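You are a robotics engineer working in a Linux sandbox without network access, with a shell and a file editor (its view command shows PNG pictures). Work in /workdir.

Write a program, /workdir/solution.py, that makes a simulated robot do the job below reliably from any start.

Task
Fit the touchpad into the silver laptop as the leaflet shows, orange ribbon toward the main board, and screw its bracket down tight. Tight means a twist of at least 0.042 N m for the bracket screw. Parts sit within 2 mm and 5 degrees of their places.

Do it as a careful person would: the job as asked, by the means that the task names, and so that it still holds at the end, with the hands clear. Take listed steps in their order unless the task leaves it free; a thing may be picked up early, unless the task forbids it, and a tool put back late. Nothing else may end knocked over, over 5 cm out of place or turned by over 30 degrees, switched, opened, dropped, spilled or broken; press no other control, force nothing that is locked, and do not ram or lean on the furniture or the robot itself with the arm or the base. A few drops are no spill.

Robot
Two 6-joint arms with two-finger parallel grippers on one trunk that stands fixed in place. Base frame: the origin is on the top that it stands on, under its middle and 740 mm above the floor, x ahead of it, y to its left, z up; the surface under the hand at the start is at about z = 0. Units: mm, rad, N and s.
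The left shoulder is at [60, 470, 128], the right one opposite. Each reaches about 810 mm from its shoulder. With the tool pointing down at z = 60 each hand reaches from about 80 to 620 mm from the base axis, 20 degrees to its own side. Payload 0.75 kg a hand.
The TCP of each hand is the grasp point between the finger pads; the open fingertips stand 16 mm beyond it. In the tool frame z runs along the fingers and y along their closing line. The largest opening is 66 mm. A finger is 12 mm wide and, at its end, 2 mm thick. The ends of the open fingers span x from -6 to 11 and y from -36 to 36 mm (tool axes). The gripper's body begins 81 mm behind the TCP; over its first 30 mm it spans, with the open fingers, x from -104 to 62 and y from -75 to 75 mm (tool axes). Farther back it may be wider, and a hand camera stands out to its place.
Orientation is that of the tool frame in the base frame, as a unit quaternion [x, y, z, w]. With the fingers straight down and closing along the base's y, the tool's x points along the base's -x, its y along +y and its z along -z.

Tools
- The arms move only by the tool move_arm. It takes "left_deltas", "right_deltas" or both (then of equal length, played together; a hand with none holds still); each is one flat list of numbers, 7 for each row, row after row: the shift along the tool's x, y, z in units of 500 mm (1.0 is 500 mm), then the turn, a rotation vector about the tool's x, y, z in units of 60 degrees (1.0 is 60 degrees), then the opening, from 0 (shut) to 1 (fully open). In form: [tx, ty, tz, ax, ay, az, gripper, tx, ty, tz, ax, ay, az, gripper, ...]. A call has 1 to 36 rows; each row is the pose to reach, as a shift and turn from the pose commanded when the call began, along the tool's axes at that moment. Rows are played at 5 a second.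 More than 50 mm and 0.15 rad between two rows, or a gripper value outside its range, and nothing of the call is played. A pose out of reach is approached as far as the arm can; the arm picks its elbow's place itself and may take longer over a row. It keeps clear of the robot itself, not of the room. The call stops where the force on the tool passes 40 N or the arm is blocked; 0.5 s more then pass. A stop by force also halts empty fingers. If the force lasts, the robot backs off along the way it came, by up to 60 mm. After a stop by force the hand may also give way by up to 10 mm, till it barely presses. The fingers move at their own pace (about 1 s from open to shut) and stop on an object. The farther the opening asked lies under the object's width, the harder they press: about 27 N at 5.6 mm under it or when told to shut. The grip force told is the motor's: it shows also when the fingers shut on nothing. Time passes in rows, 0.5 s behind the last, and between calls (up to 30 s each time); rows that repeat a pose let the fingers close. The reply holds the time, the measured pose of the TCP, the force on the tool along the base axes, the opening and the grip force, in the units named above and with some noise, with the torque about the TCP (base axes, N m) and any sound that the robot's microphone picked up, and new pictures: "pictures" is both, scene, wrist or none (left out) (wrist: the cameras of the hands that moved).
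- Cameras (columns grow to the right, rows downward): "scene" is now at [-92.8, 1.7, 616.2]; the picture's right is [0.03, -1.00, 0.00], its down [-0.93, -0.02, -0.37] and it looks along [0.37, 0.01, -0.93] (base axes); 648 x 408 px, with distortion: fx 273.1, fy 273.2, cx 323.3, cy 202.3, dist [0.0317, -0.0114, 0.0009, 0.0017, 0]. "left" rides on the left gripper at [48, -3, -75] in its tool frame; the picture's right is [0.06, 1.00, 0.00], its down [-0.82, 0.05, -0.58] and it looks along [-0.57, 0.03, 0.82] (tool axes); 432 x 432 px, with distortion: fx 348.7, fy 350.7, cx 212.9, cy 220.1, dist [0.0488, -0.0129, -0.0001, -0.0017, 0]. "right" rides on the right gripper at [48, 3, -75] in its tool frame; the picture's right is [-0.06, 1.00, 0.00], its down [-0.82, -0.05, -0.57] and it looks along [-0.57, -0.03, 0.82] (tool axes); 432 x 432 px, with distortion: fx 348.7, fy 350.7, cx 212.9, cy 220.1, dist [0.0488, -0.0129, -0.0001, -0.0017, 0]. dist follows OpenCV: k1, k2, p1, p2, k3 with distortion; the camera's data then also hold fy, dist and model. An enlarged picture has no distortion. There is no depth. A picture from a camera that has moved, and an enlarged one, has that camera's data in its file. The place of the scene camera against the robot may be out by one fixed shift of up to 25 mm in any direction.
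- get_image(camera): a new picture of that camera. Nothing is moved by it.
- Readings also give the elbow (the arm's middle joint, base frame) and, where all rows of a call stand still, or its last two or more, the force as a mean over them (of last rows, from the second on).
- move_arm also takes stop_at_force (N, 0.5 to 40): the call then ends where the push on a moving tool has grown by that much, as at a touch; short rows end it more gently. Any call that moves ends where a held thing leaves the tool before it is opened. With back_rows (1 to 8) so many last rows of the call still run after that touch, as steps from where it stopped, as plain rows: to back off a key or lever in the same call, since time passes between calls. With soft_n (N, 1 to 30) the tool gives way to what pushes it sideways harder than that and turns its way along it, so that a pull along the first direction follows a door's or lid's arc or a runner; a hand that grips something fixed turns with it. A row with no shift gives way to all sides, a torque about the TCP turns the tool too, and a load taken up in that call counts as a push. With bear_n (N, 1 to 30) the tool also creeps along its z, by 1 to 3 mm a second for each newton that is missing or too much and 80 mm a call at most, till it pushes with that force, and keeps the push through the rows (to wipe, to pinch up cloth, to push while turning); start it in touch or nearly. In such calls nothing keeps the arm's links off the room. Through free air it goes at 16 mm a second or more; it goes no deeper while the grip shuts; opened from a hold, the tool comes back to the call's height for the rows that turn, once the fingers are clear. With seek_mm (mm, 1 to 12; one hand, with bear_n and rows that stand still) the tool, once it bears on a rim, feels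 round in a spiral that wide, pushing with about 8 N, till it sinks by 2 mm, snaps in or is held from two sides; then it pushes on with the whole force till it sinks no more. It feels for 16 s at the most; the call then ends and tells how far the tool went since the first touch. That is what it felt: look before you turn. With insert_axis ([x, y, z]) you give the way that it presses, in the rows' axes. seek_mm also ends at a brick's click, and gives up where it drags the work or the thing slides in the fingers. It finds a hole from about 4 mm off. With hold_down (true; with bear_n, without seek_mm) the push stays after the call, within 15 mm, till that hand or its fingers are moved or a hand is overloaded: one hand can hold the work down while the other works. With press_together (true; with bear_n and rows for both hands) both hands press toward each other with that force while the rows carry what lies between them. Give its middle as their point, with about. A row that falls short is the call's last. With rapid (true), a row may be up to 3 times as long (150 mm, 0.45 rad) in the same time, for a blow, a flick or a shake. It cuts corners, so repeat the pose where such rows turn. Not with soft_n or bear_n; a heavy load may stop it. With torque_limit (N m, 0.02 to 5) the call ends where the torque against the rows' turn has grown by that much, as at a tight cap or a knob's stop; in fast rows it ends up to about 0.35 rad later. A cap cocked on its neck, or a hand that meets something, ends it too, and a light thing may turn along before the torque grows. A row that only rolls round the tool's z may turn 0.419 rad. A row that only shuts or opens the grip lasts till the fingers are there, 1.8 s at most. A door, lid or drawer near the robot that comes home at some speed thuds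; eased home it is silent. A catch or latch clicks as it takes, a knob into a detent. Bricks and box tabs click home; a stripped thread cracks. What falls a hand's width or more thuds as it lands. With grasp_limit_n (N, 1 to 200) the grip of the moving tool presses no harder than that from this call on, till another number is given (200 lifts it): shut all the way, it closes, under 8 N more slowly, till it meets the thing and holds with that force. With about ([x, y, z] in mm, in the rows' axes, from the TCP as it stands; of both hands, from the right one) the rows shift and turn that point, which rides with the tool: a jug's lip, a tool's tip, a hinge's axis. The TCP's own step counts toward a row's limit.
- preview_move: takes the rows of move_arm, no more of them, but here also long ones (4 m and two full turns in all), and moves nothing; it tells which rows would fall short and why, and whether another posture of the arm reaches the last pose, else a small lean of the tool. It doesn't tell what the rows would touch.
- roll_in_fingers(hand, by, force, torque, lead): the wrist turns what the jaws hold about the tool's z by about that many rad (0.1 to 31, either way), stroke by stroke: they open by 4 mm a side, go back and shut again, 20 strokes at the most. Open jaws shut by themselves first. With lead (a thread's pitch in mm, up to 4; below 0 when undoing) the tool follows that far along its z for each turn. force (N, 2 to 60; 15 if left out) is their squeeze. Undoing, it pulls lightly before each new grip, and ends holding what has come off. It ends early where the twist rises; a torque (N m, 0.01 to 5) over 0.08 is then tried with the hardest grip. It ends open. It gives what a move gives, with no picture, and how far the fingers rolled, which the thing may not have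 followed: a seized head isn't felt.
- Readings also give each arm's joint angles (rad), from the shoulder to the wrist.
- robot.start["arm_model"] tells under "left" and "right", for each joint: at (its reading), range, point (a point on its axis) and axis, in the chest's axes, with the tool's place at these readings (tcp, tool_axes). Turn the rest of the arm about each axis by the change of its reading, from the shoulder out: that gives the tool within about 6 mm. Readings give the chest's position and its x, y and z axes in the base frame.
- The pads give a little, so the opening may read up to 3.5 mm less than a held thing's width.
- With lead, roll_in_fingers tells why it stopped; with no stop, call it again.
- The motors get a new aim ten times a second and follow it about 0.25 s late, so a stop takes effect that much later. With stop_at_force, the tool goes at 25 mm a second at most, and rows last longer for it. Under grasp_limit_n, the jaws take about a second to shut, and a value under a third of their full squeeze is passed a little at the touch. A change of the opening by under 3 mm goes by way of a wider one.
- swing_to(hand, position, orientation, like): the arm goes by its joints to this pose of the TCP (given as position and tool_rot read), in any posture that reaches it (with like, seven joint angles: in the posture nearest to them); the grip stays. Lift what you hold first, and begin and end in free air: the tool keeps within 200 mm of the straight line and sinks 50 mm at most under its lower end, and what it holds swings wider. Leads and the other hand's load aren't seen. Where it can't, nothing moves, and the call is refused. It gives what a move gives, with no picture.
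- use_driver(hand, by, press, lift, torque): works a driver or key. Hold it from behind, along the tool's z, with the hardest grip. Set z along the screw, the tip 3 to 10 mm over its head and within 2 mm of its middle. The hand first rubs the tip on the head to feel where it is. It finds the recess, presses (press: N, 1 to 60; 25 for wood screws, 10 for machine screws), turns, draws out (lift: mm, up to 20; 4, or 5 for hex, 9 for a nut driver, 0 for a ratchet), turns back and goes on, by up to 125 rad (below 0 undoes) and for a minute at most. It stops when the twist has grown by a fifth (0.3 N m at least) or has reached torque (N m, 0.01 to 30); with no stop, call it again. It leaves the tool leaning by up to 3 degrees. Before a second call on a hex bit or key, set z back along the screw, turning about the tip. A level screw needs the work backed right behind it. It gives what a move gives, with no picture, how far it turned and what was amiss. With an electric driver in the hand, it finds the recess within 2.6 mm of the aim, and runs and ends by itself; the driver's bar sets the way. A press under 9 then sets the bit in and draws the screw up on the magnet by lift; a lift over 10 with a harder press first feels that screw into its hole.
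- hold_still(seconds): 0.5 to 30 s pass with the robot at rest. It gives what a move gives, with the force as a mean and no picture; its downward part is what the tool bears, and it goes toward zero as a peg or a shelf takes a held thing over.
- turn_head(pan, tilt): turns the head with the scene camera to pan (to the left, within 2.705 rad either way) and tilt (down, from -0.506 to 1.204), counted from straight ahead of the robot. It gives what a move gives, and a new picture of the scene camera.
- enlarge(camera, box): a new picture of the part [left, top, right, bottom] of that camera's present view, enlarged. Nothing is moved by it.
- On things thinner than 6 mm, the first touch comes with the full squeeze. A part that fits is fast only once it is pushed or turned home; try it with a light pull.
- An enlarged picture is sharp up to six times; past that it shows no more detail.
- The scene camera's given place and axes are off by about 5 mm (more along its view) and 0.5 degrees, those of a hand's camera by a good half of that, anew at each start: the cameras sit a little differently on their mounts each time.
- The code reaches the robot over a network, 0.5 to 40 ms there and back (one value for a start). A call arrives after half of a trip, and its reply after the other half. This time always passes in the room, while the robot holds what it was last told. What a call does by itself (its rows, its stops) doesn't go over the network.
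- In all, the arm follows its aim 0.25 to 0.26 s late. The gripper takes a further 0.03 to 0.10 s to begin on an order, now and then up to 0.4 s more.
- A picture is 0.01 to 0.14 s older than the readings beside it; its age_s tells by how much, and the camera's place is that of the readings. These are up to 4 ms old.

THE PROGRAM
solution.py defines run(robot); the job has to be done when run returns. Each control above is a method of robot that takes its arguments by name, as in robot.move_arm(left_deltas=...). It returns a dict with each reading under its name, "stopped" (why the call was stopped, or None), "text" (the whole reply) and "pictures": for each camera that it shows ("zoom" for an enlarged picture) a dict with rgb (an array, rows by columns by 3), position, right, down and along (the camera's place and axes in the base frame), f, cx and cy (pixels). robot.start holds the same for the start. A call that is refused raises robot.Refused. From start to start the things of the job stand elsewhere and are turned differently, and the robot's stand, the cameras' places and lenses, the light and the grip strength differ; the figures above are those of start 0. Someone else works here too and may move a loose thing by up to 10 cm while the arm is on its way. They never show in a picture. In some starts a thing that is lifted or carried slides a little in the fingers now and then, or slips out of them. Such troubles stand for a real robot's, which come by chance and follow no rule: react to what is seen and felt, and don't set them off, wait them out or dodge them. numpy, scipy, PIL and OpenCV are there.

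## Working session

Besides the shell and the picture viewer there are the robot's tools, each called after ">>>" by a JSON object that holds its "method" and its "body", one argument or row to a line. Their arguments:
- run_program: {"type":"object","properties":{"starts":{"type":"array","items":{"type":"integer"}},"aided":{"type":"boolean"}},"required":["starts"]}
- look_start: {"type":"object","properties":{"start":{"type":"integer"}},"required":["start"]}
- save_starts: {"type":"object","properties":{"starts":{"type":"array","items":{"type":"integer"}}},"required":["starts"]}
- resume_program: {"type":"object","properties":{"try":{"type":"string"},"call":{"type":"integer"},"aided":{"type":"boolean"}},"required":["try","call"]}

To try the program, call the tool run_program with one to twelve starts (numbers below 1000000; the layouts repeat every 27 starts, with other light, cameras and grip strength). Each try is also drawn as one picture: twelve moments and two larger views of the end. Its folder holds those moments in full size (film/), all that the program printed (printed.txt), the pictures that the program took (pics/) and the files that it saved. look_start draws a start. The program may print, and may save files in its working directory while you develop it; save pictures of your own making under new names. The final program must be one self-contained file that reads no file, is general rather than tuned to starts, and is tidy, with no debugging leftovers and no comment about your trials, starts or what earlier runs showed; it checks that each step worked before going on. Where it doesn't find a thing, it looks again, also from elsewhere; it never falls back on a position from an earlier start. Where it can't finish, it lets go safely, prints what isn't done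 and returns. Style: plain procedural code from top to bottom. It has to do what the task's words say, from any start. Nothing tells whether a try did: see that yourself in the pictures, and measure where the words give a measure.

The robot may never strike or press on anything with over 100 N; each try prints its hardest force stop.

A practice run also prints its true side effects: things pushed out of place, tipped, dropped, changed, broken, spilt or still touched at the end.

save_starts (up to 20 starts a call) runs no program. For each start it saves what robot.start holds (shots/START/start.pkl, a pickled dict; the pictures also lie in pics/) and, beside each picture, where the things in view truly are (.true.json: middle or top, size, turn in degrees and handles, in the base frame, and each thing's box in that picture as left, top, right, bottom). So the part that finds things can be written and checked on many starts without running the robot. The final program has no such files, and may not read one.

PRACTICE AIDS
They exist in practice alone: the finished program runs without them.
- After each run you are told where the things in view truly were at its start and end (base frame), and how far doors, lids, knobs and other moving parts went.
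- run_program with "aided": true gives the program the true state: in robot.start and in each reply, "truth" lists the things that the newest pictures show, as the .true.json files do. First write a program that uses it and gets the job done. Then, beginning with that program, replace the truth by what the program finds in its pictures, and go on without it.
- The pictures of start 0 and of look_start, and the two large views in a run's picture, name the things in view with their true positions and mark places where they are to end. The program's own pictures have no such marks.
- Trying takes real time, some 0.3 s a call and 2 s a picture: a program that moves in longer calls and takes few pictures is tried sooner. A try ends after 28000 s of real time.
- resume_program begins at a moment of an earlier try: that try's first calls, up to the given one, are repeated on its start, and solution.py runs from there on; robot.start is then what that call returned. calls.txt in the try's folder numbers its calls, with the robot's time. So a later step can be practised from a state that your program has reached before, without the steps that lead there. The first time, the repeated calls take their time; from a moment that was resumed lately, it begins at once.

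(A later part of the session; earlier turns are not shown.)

```bash
cd /workdir; wc -l src/*.py; cat build.sh rs.sh d.sh s.sh v.sh; cat src/a_geom.py src/c_kin.py src/d_motion.py
```

```text
   86 src/a_geom.py
  215 src/b_vision.py
   37 src/c_kin.py
  286 src/d_motion.py
  132 src/e_shapes.py
  115 src/f_look.py
   37 src/g_find.py
   94 src/h_travel.py
   59 src/i_parts.py
  105 src/j_screws.py
  151 src/k_driver.py
   26 src/kin.py
   62 src/w_run.py
   46 src/x0.py
   40 src/x_dbg.py
    5 src/x_exp.py
 1496 total
#!/bin/bash
# build.sh [extra.py]: debugging build
cd /workdir; cat src/[a-w]_*.py src/x_dbg.py src/x_exp.py $1 > solution.py; python3 tools/undef.py solution.py
#!/bin/bash
# rs.sh RUN CALL exp.py : debug build that resumes
cd /workdir; python3 tools/resume.py $1 $2 > /tmp/res.py; cat $3 >> /tmp/res.py; ./build.sh /tmp/res.py
#!/bin/bash
# d.sh RUN FROMCALL WIDTH [TOCALL]
awk -v n=${2:-0} -v m=${4:-99999} '{x=substr($1,2)+0} x>=n && x<=m' /workdir/runs/$1/dbg.txt | grep -v '   after\| tile ' | sed "s/\.0\b//g; s/  */ /g; s/\[ /[/g; s/ \]/]/g; s/\b0\././g" | cut -c1-${3:-200}
#!/bin/bash
# s.sh RUN 'step name' NLINES WIDTH
cd /workdir; n=$(grep -m1 "STEP $2" runs/$1/dbg.txt | sed 's/\[//; s/ .*//'); ./d.sh $1 ${n:-99999} ${4:-150} | head -${3:-60}
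#!/bin/bash
# v.sh RUN SLICE COLS
cd /workdir; python3 - <<F
from tools.vz import *
S=shots('$1'); S=${2:-S}; show(S,${3:-4},${4:-1},gamma=.7)
F
import cv2
import numpy as np
from scipy.spatial import ConvexHull
from scipy.spatial.transform import Rotation


class Trouble(Exception):
    """A step did not work; the text tells what was seen or felt."""


def need(condition, trouble):
    if not condition:
        raise Trouble(trouble)


# ---------------------------------------------------------------- poses (4 x 4, mm and rad)


def pose(shift=(0, 0, 0), turn=(0, 0, 0)):
    T = np.eye(4)
    T[:3, :3] = cv2.Rodrigues(np.array(turn, float))[0]
    T[:3, 3] = shift
    return T


def at(x=0.0, y=0.0, z=0.0, yaw=0.0):
    return pose((x, y, z), (0, 0, yaw))


def inv(T):
    return np.linalg.inv(T)


def apply(T, points):
    return np.asarray(points, float) @ T[:3, :3].T + T[:3, 3]


def turn_of(T):
    return Rotation.from_matrix(T[:3, :3]).as_rotvec()


def yaw_of(T):
    return float(np.arctan2(T[1, 0], T[0, 0]))


def tilt_of(T):
    return float(np.arccos(min(1.0, abs(T[2, 2]))))


def wrap(angle, period=2 * np.pi):
    return (angle + period / 2) % period - period / 2


def norm(v):
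    return float(np.linalg.norm(v))


def gap(A, B):
    """Shift and turn, along the outer frame's axes, that lead from pose A to pose B."""
    return np.r_[B[:3, 3] - A[:3, 3], turn_of(B[:3, :3] @ A[:3, :3].T)]


def over(T, x=0.0, y=0.0, z=0.0, yaw=0.0, lean=0.0):
    """The pose of a hand that points down at a place given in the frame T."""
    return T @ at(x, y, z, yaw) @ pose(turn=(0, np.pi + lean, 0))


def level(T, z):
    return at(T[0, 3], T[1, 3], z, yaw_of(T))


def raised(T, height):
    return at(z=max(0, height - T[2, 3])) @ T


def along_sight(T, view, z):
    """The pose at height z that looks, from the view, to be at the same place as T."""
    ray = T[:3, 3] - view["pose"][:3, 3]
    return pose(ray * (z - T[2, 3]) / ray[2]) @ T


def apart(A, B):
    """The distance between two poses as seen from above."""
    return norm((B - A)[:2, 3])


# ---------------------------------------------------------------- the arms' kinematics

JOINTS = [0, 1, 3, 4, 5, 6]


def read_chain(start, hand):
    model = start["arm_model"][hand]
    chest = np.array(start["chest position"]).round()
    axes = np.array(model["axis"], float)[JOINTS]
    tool = pose(model["tcp"] + chest, turn_of(np.array(model["tool_axes"]).T))
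    return dict(at=np.array(model["at"])[JOINTS], points=np.array(model["point"])[JOINTS] + chest,
                axes=axes / np.linalg.norm(axes, axis=1)[:, None], tool=tool, range=np.array(model["range"])[JOINTS])


def forward(chain, angles):
    """The tool's pose at these joint angles, and its Jacobian."""
    T, axes, points = np.eye(4), [], []
    for axis, point, change in zip(chain["axes"], chain["points"], angles - chain["at"]):
        axes.append(T[:3, :3] @ axis)
        points.append(apply(T, point))
        joint = pose(turn=axis * change)
        joint[:3, 3] = point - joint[:3, :3] @ point
        T = T @ joint
    T = T @ chain["tool"]
    return T, np.vstack([np.cross(axes, T[:3, 3] - points).T, np.transpose(axes)])


def backward(chain, T, angles):
    for _ in range(40):
        now, jacobian = forward(chain, angles)
        step = np.linalg.lstsq(jacobian, gap(now, T), rcond=None)[0]
        angles = angles + step * min(1, 0.3 / (np.abs(step).max() + 1e-12))
        if np.abs(step).max() < 1e-5:
            break
    return angles


# ---------------------------------------------------------------- moving an arm
#
# An arm is a dict. Its "angles" are the joint readings, and the true angles differ from them by "offset" and by
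# a sag that grows with reach. Friction makes each joint stop short of its aim: "lag" holds the middle and the
# half width of that dead band, learnt from every move, so that the aim can be set just beyond the goal.

OPEN = 66.0
FINGERTIP = 15.0
ROLL_LIMIT = 3.0
JOINT_STIFFNESS = 3e5


def read_pose(reply, hand):
    return pose(reply[hand + "_position"], Rotation.from_quat(reply[hand + "_tool_rot"]).as_rotvec())


def camera_pose(picture):
    return pose(picture["position"], turn_of(np.c_[picture["right"], picture["down"], picture["along"]]))


def make_arm(robot, hand):
    start = robot.start
    arm = dict(robot=robot, hand=hand, chain=read_chain(start, hand), aim=read_pose(start, hand), opening=OPEN,
               holds=None, lens=start["pictures"][hand], trim=np.zeros(6), offset=np.zeros(11),
               offset_spread=np.diag(np.square([0.02, 0.015, 0.015, 0.05, 0.03, 0.06, 0.01, 0.005, 20, 20, 3])),
               lag=np.array([[0, 2.5], [-5, 11], [0, 7], [8, 3], [0, 3], [0, 3]]) / 1000,
               lag_spread=np.tile(np.diag([0.005, 0.003]) ** 2, (6, 1, 1)))
    arm["mount"] = at(z=-FINGERTIP) @ inv(arm["aim"]) @ camera_pose(arm["lens"])
    take_readings(arm, start)
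    return arm


def take_readings(arm, reply):
    hand = arm["hand"]
    angles = np.array(reply[hand + "_joint angles"])[JOINTS]
    T, jacobian = forward(arm["chain"], angles)
    weight = 1 / np.repeat([0.06, 0.0012], 3)
    rows = np.vstack([jacobian * weight[:, None], np.eye(6) / 0.0006])
    wanted = np.r_[gap(T, read_pose(reply, hand)) * weight, np.zeros(6)]
    arm.update(angles=angles + np.linalg.lstsq(rows, wanted, rcond=None)[0], reply=reply,
               width=reply[hand + "_gripper_width"], force=np.array(reply[hand + "_wrist_force"]))


def offset_basis(arm, angles):
    """How the true joint angles depend on the six joint offsets and the two sags."""
    levers = -forward(arm["chain"], angles)[1][2] / 450
    return np.c_[np.eye(6), np.diag(levers)[:, 1:3]]


def tip_at(arm, angles):
    """The true pose of the point between the fingertips, on the tool's axis."""
    true = angles + offset_basis(arm, angles) @ arm["offset"][:8]
    return pose(arm["offset"][8:]) @ forward(arm["chain"], true)[0] @ at(z=FINGERTIP)


def tip(arm):
    return tip_at(arm, arm["angles"])


def jacobian_at(arm, point):
    """How a point that rides with the hand shifts and turns with each joint."""
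    tool, jacobian = forward(arm["chain"], arm["angles"] + arm["offset"][:6])
    jacobian[:3] += np.cross(jacobian[3:].T, point - arm["offset"][8:] - tool[:3, 3]).T
    return jacobian


def angles_for(arm, T, near):
    tool = pose(-arm["offset"][8:]) @ T @ at(z=-FINGERTIP)
    true = backward(arm["chain"], tool, near + arm["offset"][:6])
    angles = true - offset_basis(arm, true - arm["offset"][:6]) @ arm["offset"][:8]
    angles[5] = np.clip(wrap(angles[5]), -ROLL_LIMIT, ROLL_LIMIT)
    return angles


def bearing(arm, T):
    """The direction from the shoulder to a pose: the yaw that the hand has there when its wrist is not rolled."""
    x, y = T[:2, 3] - arm["chain"]["points"][0, :2]
    return float(np.arctan2(y, x))


def lose_aim(arm):
    """After a call that moved the aim by itself, takes the aim to be where the arm rests."""
    lag = 0 if "now the measured one" in arm["reply"]["text"] else arm["lag"][:, 0]
    arm["aim"] = forward(arm["chain"], arm["angles"] + lag)[0]
    arm["lag_spread"][:, 0, 0] += 0.008 ** 2


def learn_lag(arm, before, wanted):
    lag = backward(arm["chain"], arm["aim"], arm["angles"]) - arm["angles"]
    moved = arm["angles"] - before
    drift = 0.0004 + 0.01 * min(norm(moved[:5]), 0.6)
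    for j, spread in enumerate(arm["lag_spread"]):
        spread += np.diag([drift, drift / 2]) ** 2
        sliding = abs(moved[j]) > 0.002
        row = np.array([1, np.sign(moved[j] if sliding else wanted[j] - before[j])])
        surprise = lag[j] - row @ arm["lag"][j]
        if sliding or surprise * row[1] > 0:
            gain = spread @ row / (row @ spread @ row + 0.003 ** 2)
            arm["lag"][j] += gain * surprise
            spread -= np.outer(gain, row @ spread)
    arm["trim"] = np.zeros(6)
    arm["lag"][:, 1] = np.clip(arm["lag"][:, 1], 0.001, [0.005, 0.02, 0.016, 0.005, 0.007, 0.005])


def rows_for(arm, aims):
    """A row for each aim (a pose of the tool as the motors read it)."""
    rows, turn = [], np.zeros(3)
    for aim in aims:
        step = inv(arm["aim"]) @ aim
        short = turn_of(step)
        long = short - 2 * np.pi * short / (norm(short) + 1e-9)
        turn = long if norm(short) > 0.3 and norm(long - turn) < norm(short - turn) else short
        rows += [*(step[:3, 3] / 500), *(turn / (np.pi / 3)), np.clip(arm["opening"] / OPEN, 0, 1)]
    return {arm["hand"] + "_deltas": [float(v) for v in rows]}


def send(arm, aims, **options):
    """Plays the aims. Tells whether all were played in full."""
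    reply = arm["robot"].move_arm(**rows_for(arm, aims), **options)
    take_readings(arm, reply)
    whole = not reply["stopped"] and "out of reach" not in reply["text"]
    arm["aim"] = aims[-1]
    if not whole:
        dbg('STOP', notes(reply), tip(arm)[:3, 3], arm['force'])  # DBG
        lose_aim(arm)
    thing = arm["holds"]
    if thing and ("left the tool" in reply["text"] or arm["width"] < thing["width"] / 2):
        thing.update(pose=level(tip(arm) @ thing["held"], 10), dropped=True)
        arm["holds"] = None
        raise Trouble(f"the {thing['name']} slipped out of the fingers")
    return whole


def reaches(arm, poses):
    """Tells whether the fingertips can go through the poses, with some room toward the arm's own shoulder."""
    angles = angles_for(arm, poses[0], arm["angles"])
    aims = [arm["aim"] @ at(yaw=part * (angles[5] - arm["angles"][5])) for part in (0.25, 0.5, 0.75, 1)]
    for T in poses:
        inward = np.r_[arm["chain"]["points"][0, :2] - T[:2, 3], 0]
        for room in (0, 6):
            angles = angles_for(arm, pose(room * inward / norm(inward)) @ T, angles)
            aims.append(forward(arm["chain"], angles)[0])
    return "would fall short" not in arm["robot"].preview_move(**rows_for(arm, aims))["text"]


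def follow(arm, path, learn=True, **options):
    """Takes the joints through a list of angles, each aim set beyond its goal by the joint's lag."""
    before = arm["angles"]
    steps = np.diff([before, *path], axis=0)
    beyond = arm["lag"][:, 0] + arm["lag"][:, 1] * np.clip(steps * len(path) / 0.0008, -1, 1)
    whole = send(arm, [forward(arm["chain"], angles)[0] for angles in path + beyond], **options)
    if learn and whole:
        learn_lag(arm, before, path[-1])
    return whole


def line_of_poses(arm, start, goal, speed):
    """A pose for each row of a straight move at up to speed (mm/s). The wrist rolls the way that it has room."""
    roll = angles_for(arm, goal, arm["angles"])[5] - angles_for(arm, start, arm["angles"])[5]
    way = gap(start, goal @ at(yaw=-roll))
    turn = max(norm(way[3:] + roll * T[:3, 2]) for T in (start, goal))
    count = int(np.ceil(1.5 * max(norm(way[:3]) / (speed * 0.2), turn / 0.12, 0.1)))
    parts = np.arange(1, count + 1) / count
    return [pose(start[:3, 3] + part * way[:3], turn_of(pose(turn=part * way[3:]) @ start)) @ at(yaw=part * roll)
            for part in parts ** 2 * (3 - 2 * parts)]


def move(arm, goal, speed=150.0, **options):
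    """Takes the fingertips to a pose along a straight line. Tells whether nothing stopped them."""
    path = [arm["angles"]]
    for T in line_of_poses(arm, tip(arm), goal, speed):
        path.append(angles_for(arm, T, path[-1]))
    return all(follow(arm, piece, **options) for piece in np.array_split(path[1:], (len(path) + 34) // 36))


def settle(arm, goal, across=0.3, height=0.4, turn=0.012, point=(0, 0, 0), tries=25):
    """Nudges the arm until a point that rides with the fingertips rests at its goal. Tells whether it does."""
    for _ in range(tries):
        now = tip(arm)
        miss = gap(now @ pose(point), goal @ pose(point))
        if norm(miss[:2]) < across and abs(miss[2]) < height and np.abs(miss[3:]).max() < turn:
            return True
        jacobian = jacobian_at(arm, apply(now, point))
        step = np.linalg.solve(jacobian, miss)
        step[3:] *= np.abs(step[3:]) > 0.6 * turn
        step[:3] = np.linalg.solve(jacobian[:3, :3], miss[:3] - jacobian[:3, 3:] @ step[3:])
        if not follow(arm, [arm["angles"] + step * min(1, 0.04 / norm(step))]):
            break
    return False


def rise_of(jacobian, elbow):
    """The change of the joints that lifts a point by 1 mm.

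    A nearly straight arm would hardly turn its shoulder for that, so it is made to, and the wrist makes up for it."""
    rise = inv(jacobian)[:, 2]
    if elbow < 1.1:
        rise -= (0.0035 + rise[1]) * np.r_[0, 1, np.linalg.solve(jacobian[:3, 2:5], -jacobian[:3, 1]), 0]
    return rise


def tap(arm, place, end, push, gain=0.4):
    """Lifts an end (a pose in the hand) and sets it down on a place, aiming push below it. Gives the miss.

    The same long way down each time leaves the joints with the same lag, so a trim can take up a share (gain) of
    the miss: sideways by the wrist, and in height if the tap is aimed to end in the air."""
    jacobian = jacobian_at(arm, (tip(arm) @ end)[:3, 3])
    rise, height = rise_of(jacobian, arm["angles"][2]), gap(place, tip(arm) @ end)[2]
    goal = angles_for(arm, place @ inv(end), arm["angles"]) + arm["trim"]
    path = [arm["angles"] + max(1, z - height) * rise for z in (5, 11)]
    follow(arm, path + [goal + z * rise for z in (16, 17, *np.linspace(13, -push, 5))], learn=False)
    miss = gap(place, tip(arm) @ end)[:3]
    arm["trim"][3:5] -= gain * np.linalg.solve(jacobian[:2, 3:5], np.clip(miss[:2], -4, 4))
    if push < -3:
        arm["trim"] -= gain * (miss[2] + push) * rise
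    dbg('tap', push, miss, arm['force'][2], tilt_of(tip(arm)) * 57.3)  # DBG
    return miss


def feel(arm, place, end):
    """Taps lower and lower, until a flat place has twice held the end back. Gives the height at which it does."""
    for gain in (0.8, 0.5, 0.5, 0.5):
        if abs(tap(arm, place, end, -4, gain)[2] - 4) < 1.5 - gain:
            break
    push, touches = 1.0, [np.inf]
    for _ in range(12):
        height = tap(arm, place, end, push)[2]
        if height + push > 0.7:
            if min(abs(height - touch) for touch in touches) < 0.25:
                return place[2, 3] + height
            touches.append(height)
        push = 1.6 - height
    raise Trouble("the hand felt nothing firm under it")


def sink(arm, mouth, end, least, play, tries=20):
    """Taps until the end of the held thing sinks by least, within play of a hole's axis. Tells whether it did."""
    for k in range(tries):
        aside = at(yaw=2.4 * k)[:3, 0] * 0.3 * np.sqrt(max(0, k - 2))
        trim = arm["trim"].copy()
        miss = tap(arm, pose(aside) @ mouth, end, least + 1.2) + aside
        if norm(miss[:2]) < play and miss[2] < -least:
            arm["trim"] = trim
            return True
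    return False


def grip(arm, opening):
    arm["opening"] = opening
    send(arm, [arm["aim"]] * 2)


def hold(arm, thing):
    thing["held"] = inv(tip(arm)) @ thing["pose"]
    thing["held"][1, 3] = 0
    arm["holds"] = thing


def grab(arm, thing):
    grip(arm, 0)
    dbg('grab', thing['name'], arm['width'], gap(np.eye(4), inv(tip(arm)) @ over(thing["pose"])) * DEG)  # DBG
    if abs(arm["width"] - thing["width"]) > 1 + thing["width"] / 15:
        grip(arm, thing["width"] + 12)
        raise Trouble(f"the fingers did not get hold of the {thing['name']}")
    hold(arm, thing)


def release(arm, opening):
    thing, arm["holds"] = arm["holds"], None
    thing["pose"] = tip(arm) @ thing["held"]
    grip(arm, opening)


def press(arm, force):
    """Moves each joint's aim on by as much as the joint gives under a force (N) from below."""
    aim = backward(arm["chain"], arm["aim"], arm["angles"])
    load = -jacobian_at(arm, tip(arm)[:3, 3])[2] * force / JOINT_STIFFNESS
    send(arm, [forward(arm["chain"], aim + part * load)[0] for part in (0.4, 0.7, 1)])


def roll(arm, angle, step=0.41, **options):
    """Rolls the wrist to an angle, by step in each row."""
    turn = np.clip(angle - arm["angles"][5], -34 * step, 34 * step)
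    send(arm, [arm["aim"] @ at(yaw=yaw) for yaw in np.linspace(0, turn, int(abs(turn) / step) + 2)[1:]], **options)
```

```bash
cd /workdir; cat src/j_screws.py src/k_driver.py src/w_run.py
```

```text
# ---------------------------------------------------------------- setting the screws by hand

STROKE = 2.8
PITCH = 0.4
PINCH = over(at(), 2.0, 0, 0.35 - HEAD_HEIGHT)


def screw_grasps(arm, rack):
    """At each screw left in the rack, the least rolled wrist first."""
    return [at(x, 0, RACK_TO_HEAD, bearing(arm, rack["pose"] @ at(x)) - yaw_of(rack["pose"]) + turn) @ PINCH
            for turn in (0, 0.4, -0.4, 0.8, -0.8, 1.2, -1.2, 1.6, -1.6, 2.2, -2.2, 2.8, -2.8) for x in rack["screws"]]


def pinch(arm, screw):
    """Grips a screw by the whole height of its head, and evenly from both sides, since it tips over otherwise."""
    goal = screw["pose"] @ PINCH
    arm["opening"] = 12
    tap(arm, goal, at(), -1.5, 0)
    for _ in range(8):
        settle(arm, goal, 0.45, 0.2, 0.02, tries=15)
        grip(arm, 0)
        miss = apply(inv(goal), tip(arm)[:3, 3])
        dbg('pinch', arm['width'], miss)  # DBG
        shot('in', look(arm, apply(tip(arm) @ at(5), box(12, 12, 0, 0)), fingers=True), [(held_head_outline(), screw['pose'])])  # DBG
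        if abs(arm["width"] - screw["width"]) < 0.45 and (np.abs(miss) < (1.5, 0.6, 0.35)).all():
            return hold(arm, screw)
        grip(arm, 10)
    grip(arm, 16)
    raise Trouble("the fingers did not get hold of the screw")


def beside_seat(job, arm, height):
    """A pose with room for the hand to turn, from which it gets to the rack without nearing the trunk."""
    place = job["seat"]["pose"] @ at(110, 30, height)
    return over(at(*place[:3, 3], bearing(arm, place)))


def take_screw(job):
    arm, rack, screw = job["right"], job["rack"], job["screw"]
    arm["opening"] = 40
    if apart(tip(arm), job["seat"]["pose"]) < 100:
        travel(job, arm, beside_seat(job, arm, 60))
    need(rack["screws"], "no screw is left in the rack")
    grasp = reach_for(job, arm, rack, screw_grasps, 70)
    x = min(rack["screws"], key=lambda x: abs(x - grasp[0, 3]))
    place = at(x, 0, RACK_TO_HEAD, yaw_of(grasp) + np.pi)
    arm["opening"] = 16
    move(arm, rack["pose"] @ at(z=12) @ grasp, 80)
    view = look(arm, apply(rack["pose"] @ place, box(24, 24, -8, 0)))
    seen = locate(rack, view, 4, slack=[5, 5, 1, 0.005, 0.005, 0.01])
    screw.update(pose=rack["pose"] @ place, outline=head_outline())
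    if not seen or not locate(screw, view):
        rest(job, arm)
        find(job, rack)
        raise Trouble("the screw was gone when the hand came down")
    ridge = rack["pose"] @ at(-15 * np.sign(x), 0, -HEAD_HEIGHT) @ place
    arm["opening"] = 3
    top = feel(arm, over(level(ridge, ridge[2, 3])), at(3.5)) + HEAD_HEIGHT
    screw["pose"] = level(along_sight(screw["pose"], view, top), top)
    pinch(arm, screw)
    screw["outline"] = held_head_outline()
    stock_rack(rack, [other for other in rack["screws"] if other != x])
    move(arm, at(z=12) @ tip(arm), 20)
    travel(job, arm, beside_seat(job, arm, 30), 35)


def over_post(job, post, height):
    """The frame at a height above one of the bracket's holes, turned so that the wrist has a full stroke ahead."""
    place = job["bracket"]["pose"] @ at(*post, height)
    return at(*place[:3, 3], bearing(job["right"], place) + STROKE)


def beside(job, place, distance):
    """A place on the bracket, from which the arm gets to the given one without swinging its shoulder."""
    way = distance * at(yaw=bearing(job["right"], place))[:3, 0]
    return min((pose(side * way) @ place for side in (-1, 1)), key=lambda T: apart(T, job["bracket"]["pose"]))


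def start_screw(job, post):
    """Sets a screw into a hole of the bracket and gives it its first turn."""
    arm, screw, hole = job["right"], job["screw"], job["hole"]
    if not arm["holds"]:
        take_screw(job)
    hole["pose"] = over_post(job, post, 0)
    goal = at(z=SCREW_LENGTH + 14) @ hole["pose"] @ inv(screw["held"])
    travel(job, arm, goal, 35 if apart(tip(arm), goal) > 8 else 0)
    view = look(arm, apply(tip(arm) @ at(5), box(12, 12, 0, 0)), fingers=True)
    need(locate_in_hand(arm, view, slack=[2, 0.01, 0.1, 0.001, 0.001, 0.001]), "the screw was not seen in the fingers")
    dbg('held', screw['held'][:3, 3])  # DBG
    need(locate(hole, view, 6), "the bracket's hole was not seen")
    end = screw["held"] @ at(z=-SCREW_LENGTH)
    mouth = along_sight(hole["pose"], view, feel(arm, beside(job, hole["pose"], 6), end))
    need(sink(arm, mouth, end, 0.7, 2.0), "the screw did not go into its hole")
    shot('in', look(arm, apply(tip(arm) @ at(5), box(12, 12, 0, 0)), fingers=True), [(screw['outline'], tip(arm) @ screw['held'])])  # DBG
    roll(arm, STROKE, 0.3, torque_limit=0.04)
    dbg('rolled', gap(mouth, tip(arm) @ end)[:3], tilt_of(tip(arm)) * 57.3, arm['force'], arm['width'], arm['angles'][5])  # DBG
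    shot('rolled', look(arm, apply(tip(arm) @ at(5), box(12, 12, 0, 0)), fingers=True), [(screw['outline'], tip(arm) @ screw['held'])])  # DBG
    release(arm, 15)
    move(arm, at(z=12) @ tip(arm), 30)
    screw.update(pose=level(mouth, hole["pose"][2, 3] + 6.5), outline=head_outline())
    seen = locate(screw, look(arm, apply(screw["pose"], box(12, 12, 0, 0))), 4)
    dbg('STARTED', seen, tr('screw', 'laptop'))  # DBG
    need(seen and apart(screw["pose"], mouth) < 2.5, "the screw does not stand in its hole")


# ---------------------------------------------------------------- the screwdriver

SNUG = 0.04
TIGHT = 0.07
PRESS = 9.0
BIT = at(z=-DRIVER_LENGTH)
PALM = 92.5


def driver_grasps(arm, stand):
    """From above, with the fingers closing toward the shoulder: the way that the hand gives when its palm lands."""
    yaws = bearing(arm, stand["pose"]) - yaw_of(stand["pose"]) + np.array([1.6, -1.6, 2.4, 0])
    return [over(at(), 0, 0, DRIVER_LENGTH - PALM, yaw) for yaw in yaws]


def sight_driver(job, radius):
    driver = job["driver"]
    view = look(job["right"], apply(driver["pose"], box(14, 14, -90, 4)))
    need(locate(driver, view, radius), "the screwdriver was not seen in its stand")


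def take_driver(job):
    """Takes it with its cap against the palm, so that it neither slides nor swings when it is pressed."""
    arm, driver, stand = job["right"], job["driver"], job["stand"]
    arm["opening"] = 44
    grasp = reach_for(job, arm, stand, driver_grasps, PALM + 25)
    yaw = yaw_of(stand["pose"] @ grasp) + np.pi
    driver.update(pose=at(*stand["pose"][:3, 3], yaw) @ inv(BIT), outline=driver_outline)
    for radius, height in ((8, 42), (3, 8)):
        sight_driver(job, radius)
        goal = over(at(*driver["pose"][:3, 3], yaw), z=-PALM)
        move(arm, at(z=height) @ goal, 60)
    settle(arm, at(z=5) @ goal, 0.5, 1.5, 0.008, point=(0, 0, -PALM), tries=12)
    for push in (0, 2, 4, 6):
        move(arm, at(z=-push) @ goal, 15, learn=False)
        dbg('palm', push, gap(goal, tip(arm)) * DEG, arm['force'])  # DBG
        if gap(goal, tip(arm))[2] + push > 1.5:
            break
    grab(arm, driver)
    driver.update(held=over(at(z=-PALM)), outline=collar_outline)
    move(arm, at(z=TUBE_TOP + 20) @ goal, 40, learn=False)


def bit_in_hand(arm):
    return over(at(*(arm["holds"]["held"] @ BIT)[:3, 3]))


def look_past_bit(arm):
    """Follows the screwdriver's small swing about its cap. Gives a view of the bit and of what lies under it."""
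    driver = arm["holds"]
    view = look(arm, apply(tip(arm) @ driver["held"] @ BIT, box(12, 12, -16, 64)), fingers=True)
    seen = locate_in_hand(arm, view, slack=[0.01, 0.01, 0.01, 0.1, 0.1, 0.001])
    need(seen, "the screwdriver was not seen in the fingers")
    dbg('bit', (driver['held'] @ BIT)[:3, 3], driver['held'][:3, 3])  # DBG
    return view


def find_bit(job, side):
    """Measures where the bit is in the hand. It is shiny, and shows well only against the laptop's plain floor."""
    arm, driver = job["right"], job["driver"]
    for distance, turn in ((85, 2.0), (95, 0.7), (85, -0.7), (110, -2.0), (110, STROKE)):
        goal = over_post(job, (side * distance, 0), 30) @ at(yaw=turn - STROKE) @ inv(bit_in_hand(arm))
        travel(job, arm, goal, goal[2, 3])
        view, fits = look_past_bit(arm), []
        for yaw in np.arange(6) * np.pi / 12:
            bit = make_thing("bit", bit_outline, 0, 0, 0, 0.12, [3, 3, 0.01, 0.02, 0.02, 0.15])
            bit["pose"] = driver["pose"] @ BIT @ at(yaw=yaw)
            fits += [bit] * locate(bit, view, 6)
        bit = max(fits, key=lambda found: found["share"], default=None)
        if bit and bit["share"] > 0.88:
            x, y, _ = apply(inv(driver["pose"] @ BIT), bit["pose"][:3, 3])
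            collar = BIT @ at(z=54)
            driver["held"] = driver["held"] @ collar @ pose(turn=(y / 54, -x / 54, 0)) @ inv(collar)
            dbg('FOUND BIT', bit['share'], (driver['held'] @ BIT)[:3, 3], driver['held'][:3, 3])  # DBG
            return
    raise Trouble("the screwdriver's bit was not seen")


def sight_under_bit(arm, thing, radius):
    """Locates a thing that lies under the bit. Gives the view."""
    view = look_past_bit(arm)
    hide(view, apply(arm["holds"]["pose"] @ BIT, round_body(BLADE + SHAFT)))
    need(locate(thing, view, radius), f"the {thing['name']} was not seen under the bit")
    return view


def hover(arm, place):
    """The hand's pose with the bit over a place, just far enough aside for the camera to see past it."""
    return place @ at(3, 0, 13) @ inv(bit_in_hand(arm))


def drive_screw(job, post):
    """Runs a screw down in fast strokes until it is snug, then turns it slowly until it is tight."""
    arm, screw, bracket = job["right"], job["screw"], job["bracket"]
    if not arm["holds"]:
        take_driver(job)
    find_bit(job, np.sign(post[0]))
    screw.update(pose=over_post(job, post, 6), outline=head_outline())
    travel(job, arm, hover(arm, screw["pose"]), 0)
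    floor, top, snug = None, None, False
    for _ in range(16):
        move(arm, hover(arm, screw["pose"]), learn=False)
        view = sight_under_bit(arm, screw, 7)
        bracket["pose"][:2, 3] += gap(over_post(job, post, 0), screw["pose"])[:2]
        end = bit_in_hand(arm)
        floor = floor or feel(arm, beside(job, level(screw["pose"], bracket["z"]), 9), end)
        top = top or feel(arm, beside(job, screw["pose"], 2.4), end)
        head = screw["pose"] = along_sight(screw["pose"], view, top)
        stopped = False
        if sink(arm, head, end, 0.4, 1.5, 8):
            press(arm, PRESS)
            dbg('pressed', gap(head, tip(arm) @ end)[:3], arm['force'], tilt_of(tip(arm)) * 57.3)  # DBG
            roll(arm, STROKE, 0.1 if snug else 0.41, torque_limit=TIGHT if snug else SNUG)
            stopped = "torque" in (arm["reply"]["stopped"] or "")
            top = floor + HEAD_HEIGHT if stopped else max(floor + HEAD_HEIGHT, top - PITCH * STROKE / np.pi)
        else:
            top = None
        height = (tip(arm) @ end)[2, 3] - floor
        dbg('STROKE', head[2, 3] - floor, gap(head, tip(arm) @ end)[:2], height, arm['force'], tilt_of(tip(arm)) * 57.3, arm['angles'][5], stopped, arm['reply']['right_moment'][2], arm['width'], near('screw', head))  # DBG
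        move(arm, at(z=18) @ tip(arm), 40, learn=False)
        roll(arm, -STROKE)
        need(not stopped or height < 2.3, "a screw turns hard before its head is down")
        if stopped and snug:
            return
        snug = snug or stopped
    raise Trouble("a screw does not get tight")


def put_driver_back(job):
    arm, driver, stand, socket = job["right"], job["driver"], job["stand"], job["socket"]
    lift = at(z=TUBE_TOP, yaw=bearing(arm, stand["pose"]) + 1.6)
    for height, radius in ((45, 110), (0, 8)):
        goal = at(z=height) @ hover(arm, at(*stand["pose"][:3, 3]) @ lift)
        travel(job, arm, goal, goal[2, 3])
        need(locate(stand, look(arm), radius), "the screwdriver's stand was not seen")
    socket["pose"] = at(*stand["pose"][:3, 3]) @ lift
    view = sight_under_bit(arm, socket, 4)
    end = bit_in_hand(arm)
    mouth = along_sight(socket["pose"], view, feel(arm, beside(job, socket["pose"], 7), end))
    need(sink(arm, mouth, end, 2, 2.5), "the screwdriver did not go into its stand")
    goal = at(z=-TUBE_TOP) @ mouth @ inv(driver["held"] @ BIT)
    for height in (28, 1):
        move(arm, at(z=height) @ goal, 20, learn=False)
        dbg('lower', height, gap(goal, tip(arm)) * DEG, arm['force'])  # DBG
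        need(gap(goal, tip(arm))[2] < height + 5, "the screwdriver did not go into its stand")
    release(arm, 44)
    driver["outline"] = driver_outline
    move(arm, at(z=PALM + 25) @ goal, 60)
    sight_driver(job, 6)


# ---------------------------------------------------------------- the job


def make_job(robot):
    pad = make_thing("touchpad", pad_outline(), 16, 1)
    pad.update(width=53, depth=3.8, top=4.2, body=box(48, 27, -4, 0), later_outline=pad_outline(),
               around=posts_outline())
    bracket = make_thing("bracket", bracket_outline(LIGHT), 13.2, 1, np.pi / 2)
    bracket.update(width=39, depth=0, top=5.3, body=box(64, 20, -4, 8), later_outline=bracket_outline(ANY),
                   around=laptop_outline())
    screw = make_thing("screw", head_outline(), 0, -1, 0, 0.3, [5, 5, 0.1, 0.001, 0.001, 0.001])
    driver = make_thing("screwdriver", driver_outline, 0, -1, 0, 0.6, UPRIGHT)
    return dict(robot=robot, left=make_arm(robot, "left"), right=make_arm(robot, "right"), pad=pad, bracket=bracket,
                seat=make_thing("laptop", seat_outline(), 9.3, 0),
                rack=make_thing("screw rack", rack_outline([]), 9, -1, np.pi / 2, slack=LYING),
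                stand=make_thing("screwdriver's stand", stand_outline, 8, -1, 0, slack=UPRIGHT),
                hole=dict(screw, name="hole", outline=hole_outline()),
                socket=dict(screw, name="socket", outline=socket_outline()),
                screw=dict(screw, width=5.6), driver=dict(driver, width=12.3))


def look_round(job):
    for hand in ("left", "right"):
        rest(job, job[hand])
    for name in ("seat", "stand", "pad", "bracket"):
        find(job, job[name])


def change_hands(job):
    """The left hand makes room, and the right one learns its offsets over the fitted bracket."""
    seat, bracket = job["seat"], job["bracket"]
    rest(job, job["left"])
    for name in ("stand", "rack"):
        find(job, job[name])
    bracket.update(pose=seat["pose"] @ at(z=bracket["top"]), z=seat["z"] + bracket["top"])
    seat["outline"] = np.vstack([laptop_outline(), moved(bracket["outline"], at(z=bracket["top"]))])
    calibrate(job, job["right"])


def run(robot):
    robot = Spy(robot)  # DBG
    job = make_job(robot)
    TAG['job'] = job  # DBG
    steps = [("find the things", look_round), ("measure the left arm", calibrate, job["left"]),
             ("fit the touchpad", fit_part, job["pad"]), ("fit the bracket", fit_part, job["bracket"]),
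             ("measure the right arm", change_hands)]
    for name, step in (("set", start_screw), ("tighten", drive_screw)):
        steps += [(f"{name} screw {k + 1}", step, post) for k, post in enumerate(POSTS)]
    steps += [("put the screwdriver back", put_driver_back), ("take the hand clear", rest, job["right"])]
    for k, (name, step, *arguments) in enumerate(steps):
        dbg('STEP', name, round(_tm.time() - TAG['t0']))  # DBG
        for _ in range(4):
            try:
                step(job, *arguments)
                break
            except (Trouble, robot.Refused) as trouble:
                dbg('TROUBLE', name, trouble)  # DBG
                why = trouble
        else:
            print(f"Stopped, because {why}. Not done: " + ", ".join(step[0] for step in steps[k:]) + ".")
            return
    print("The touchpad and its bracket are in, and the four screws are tight.")
```

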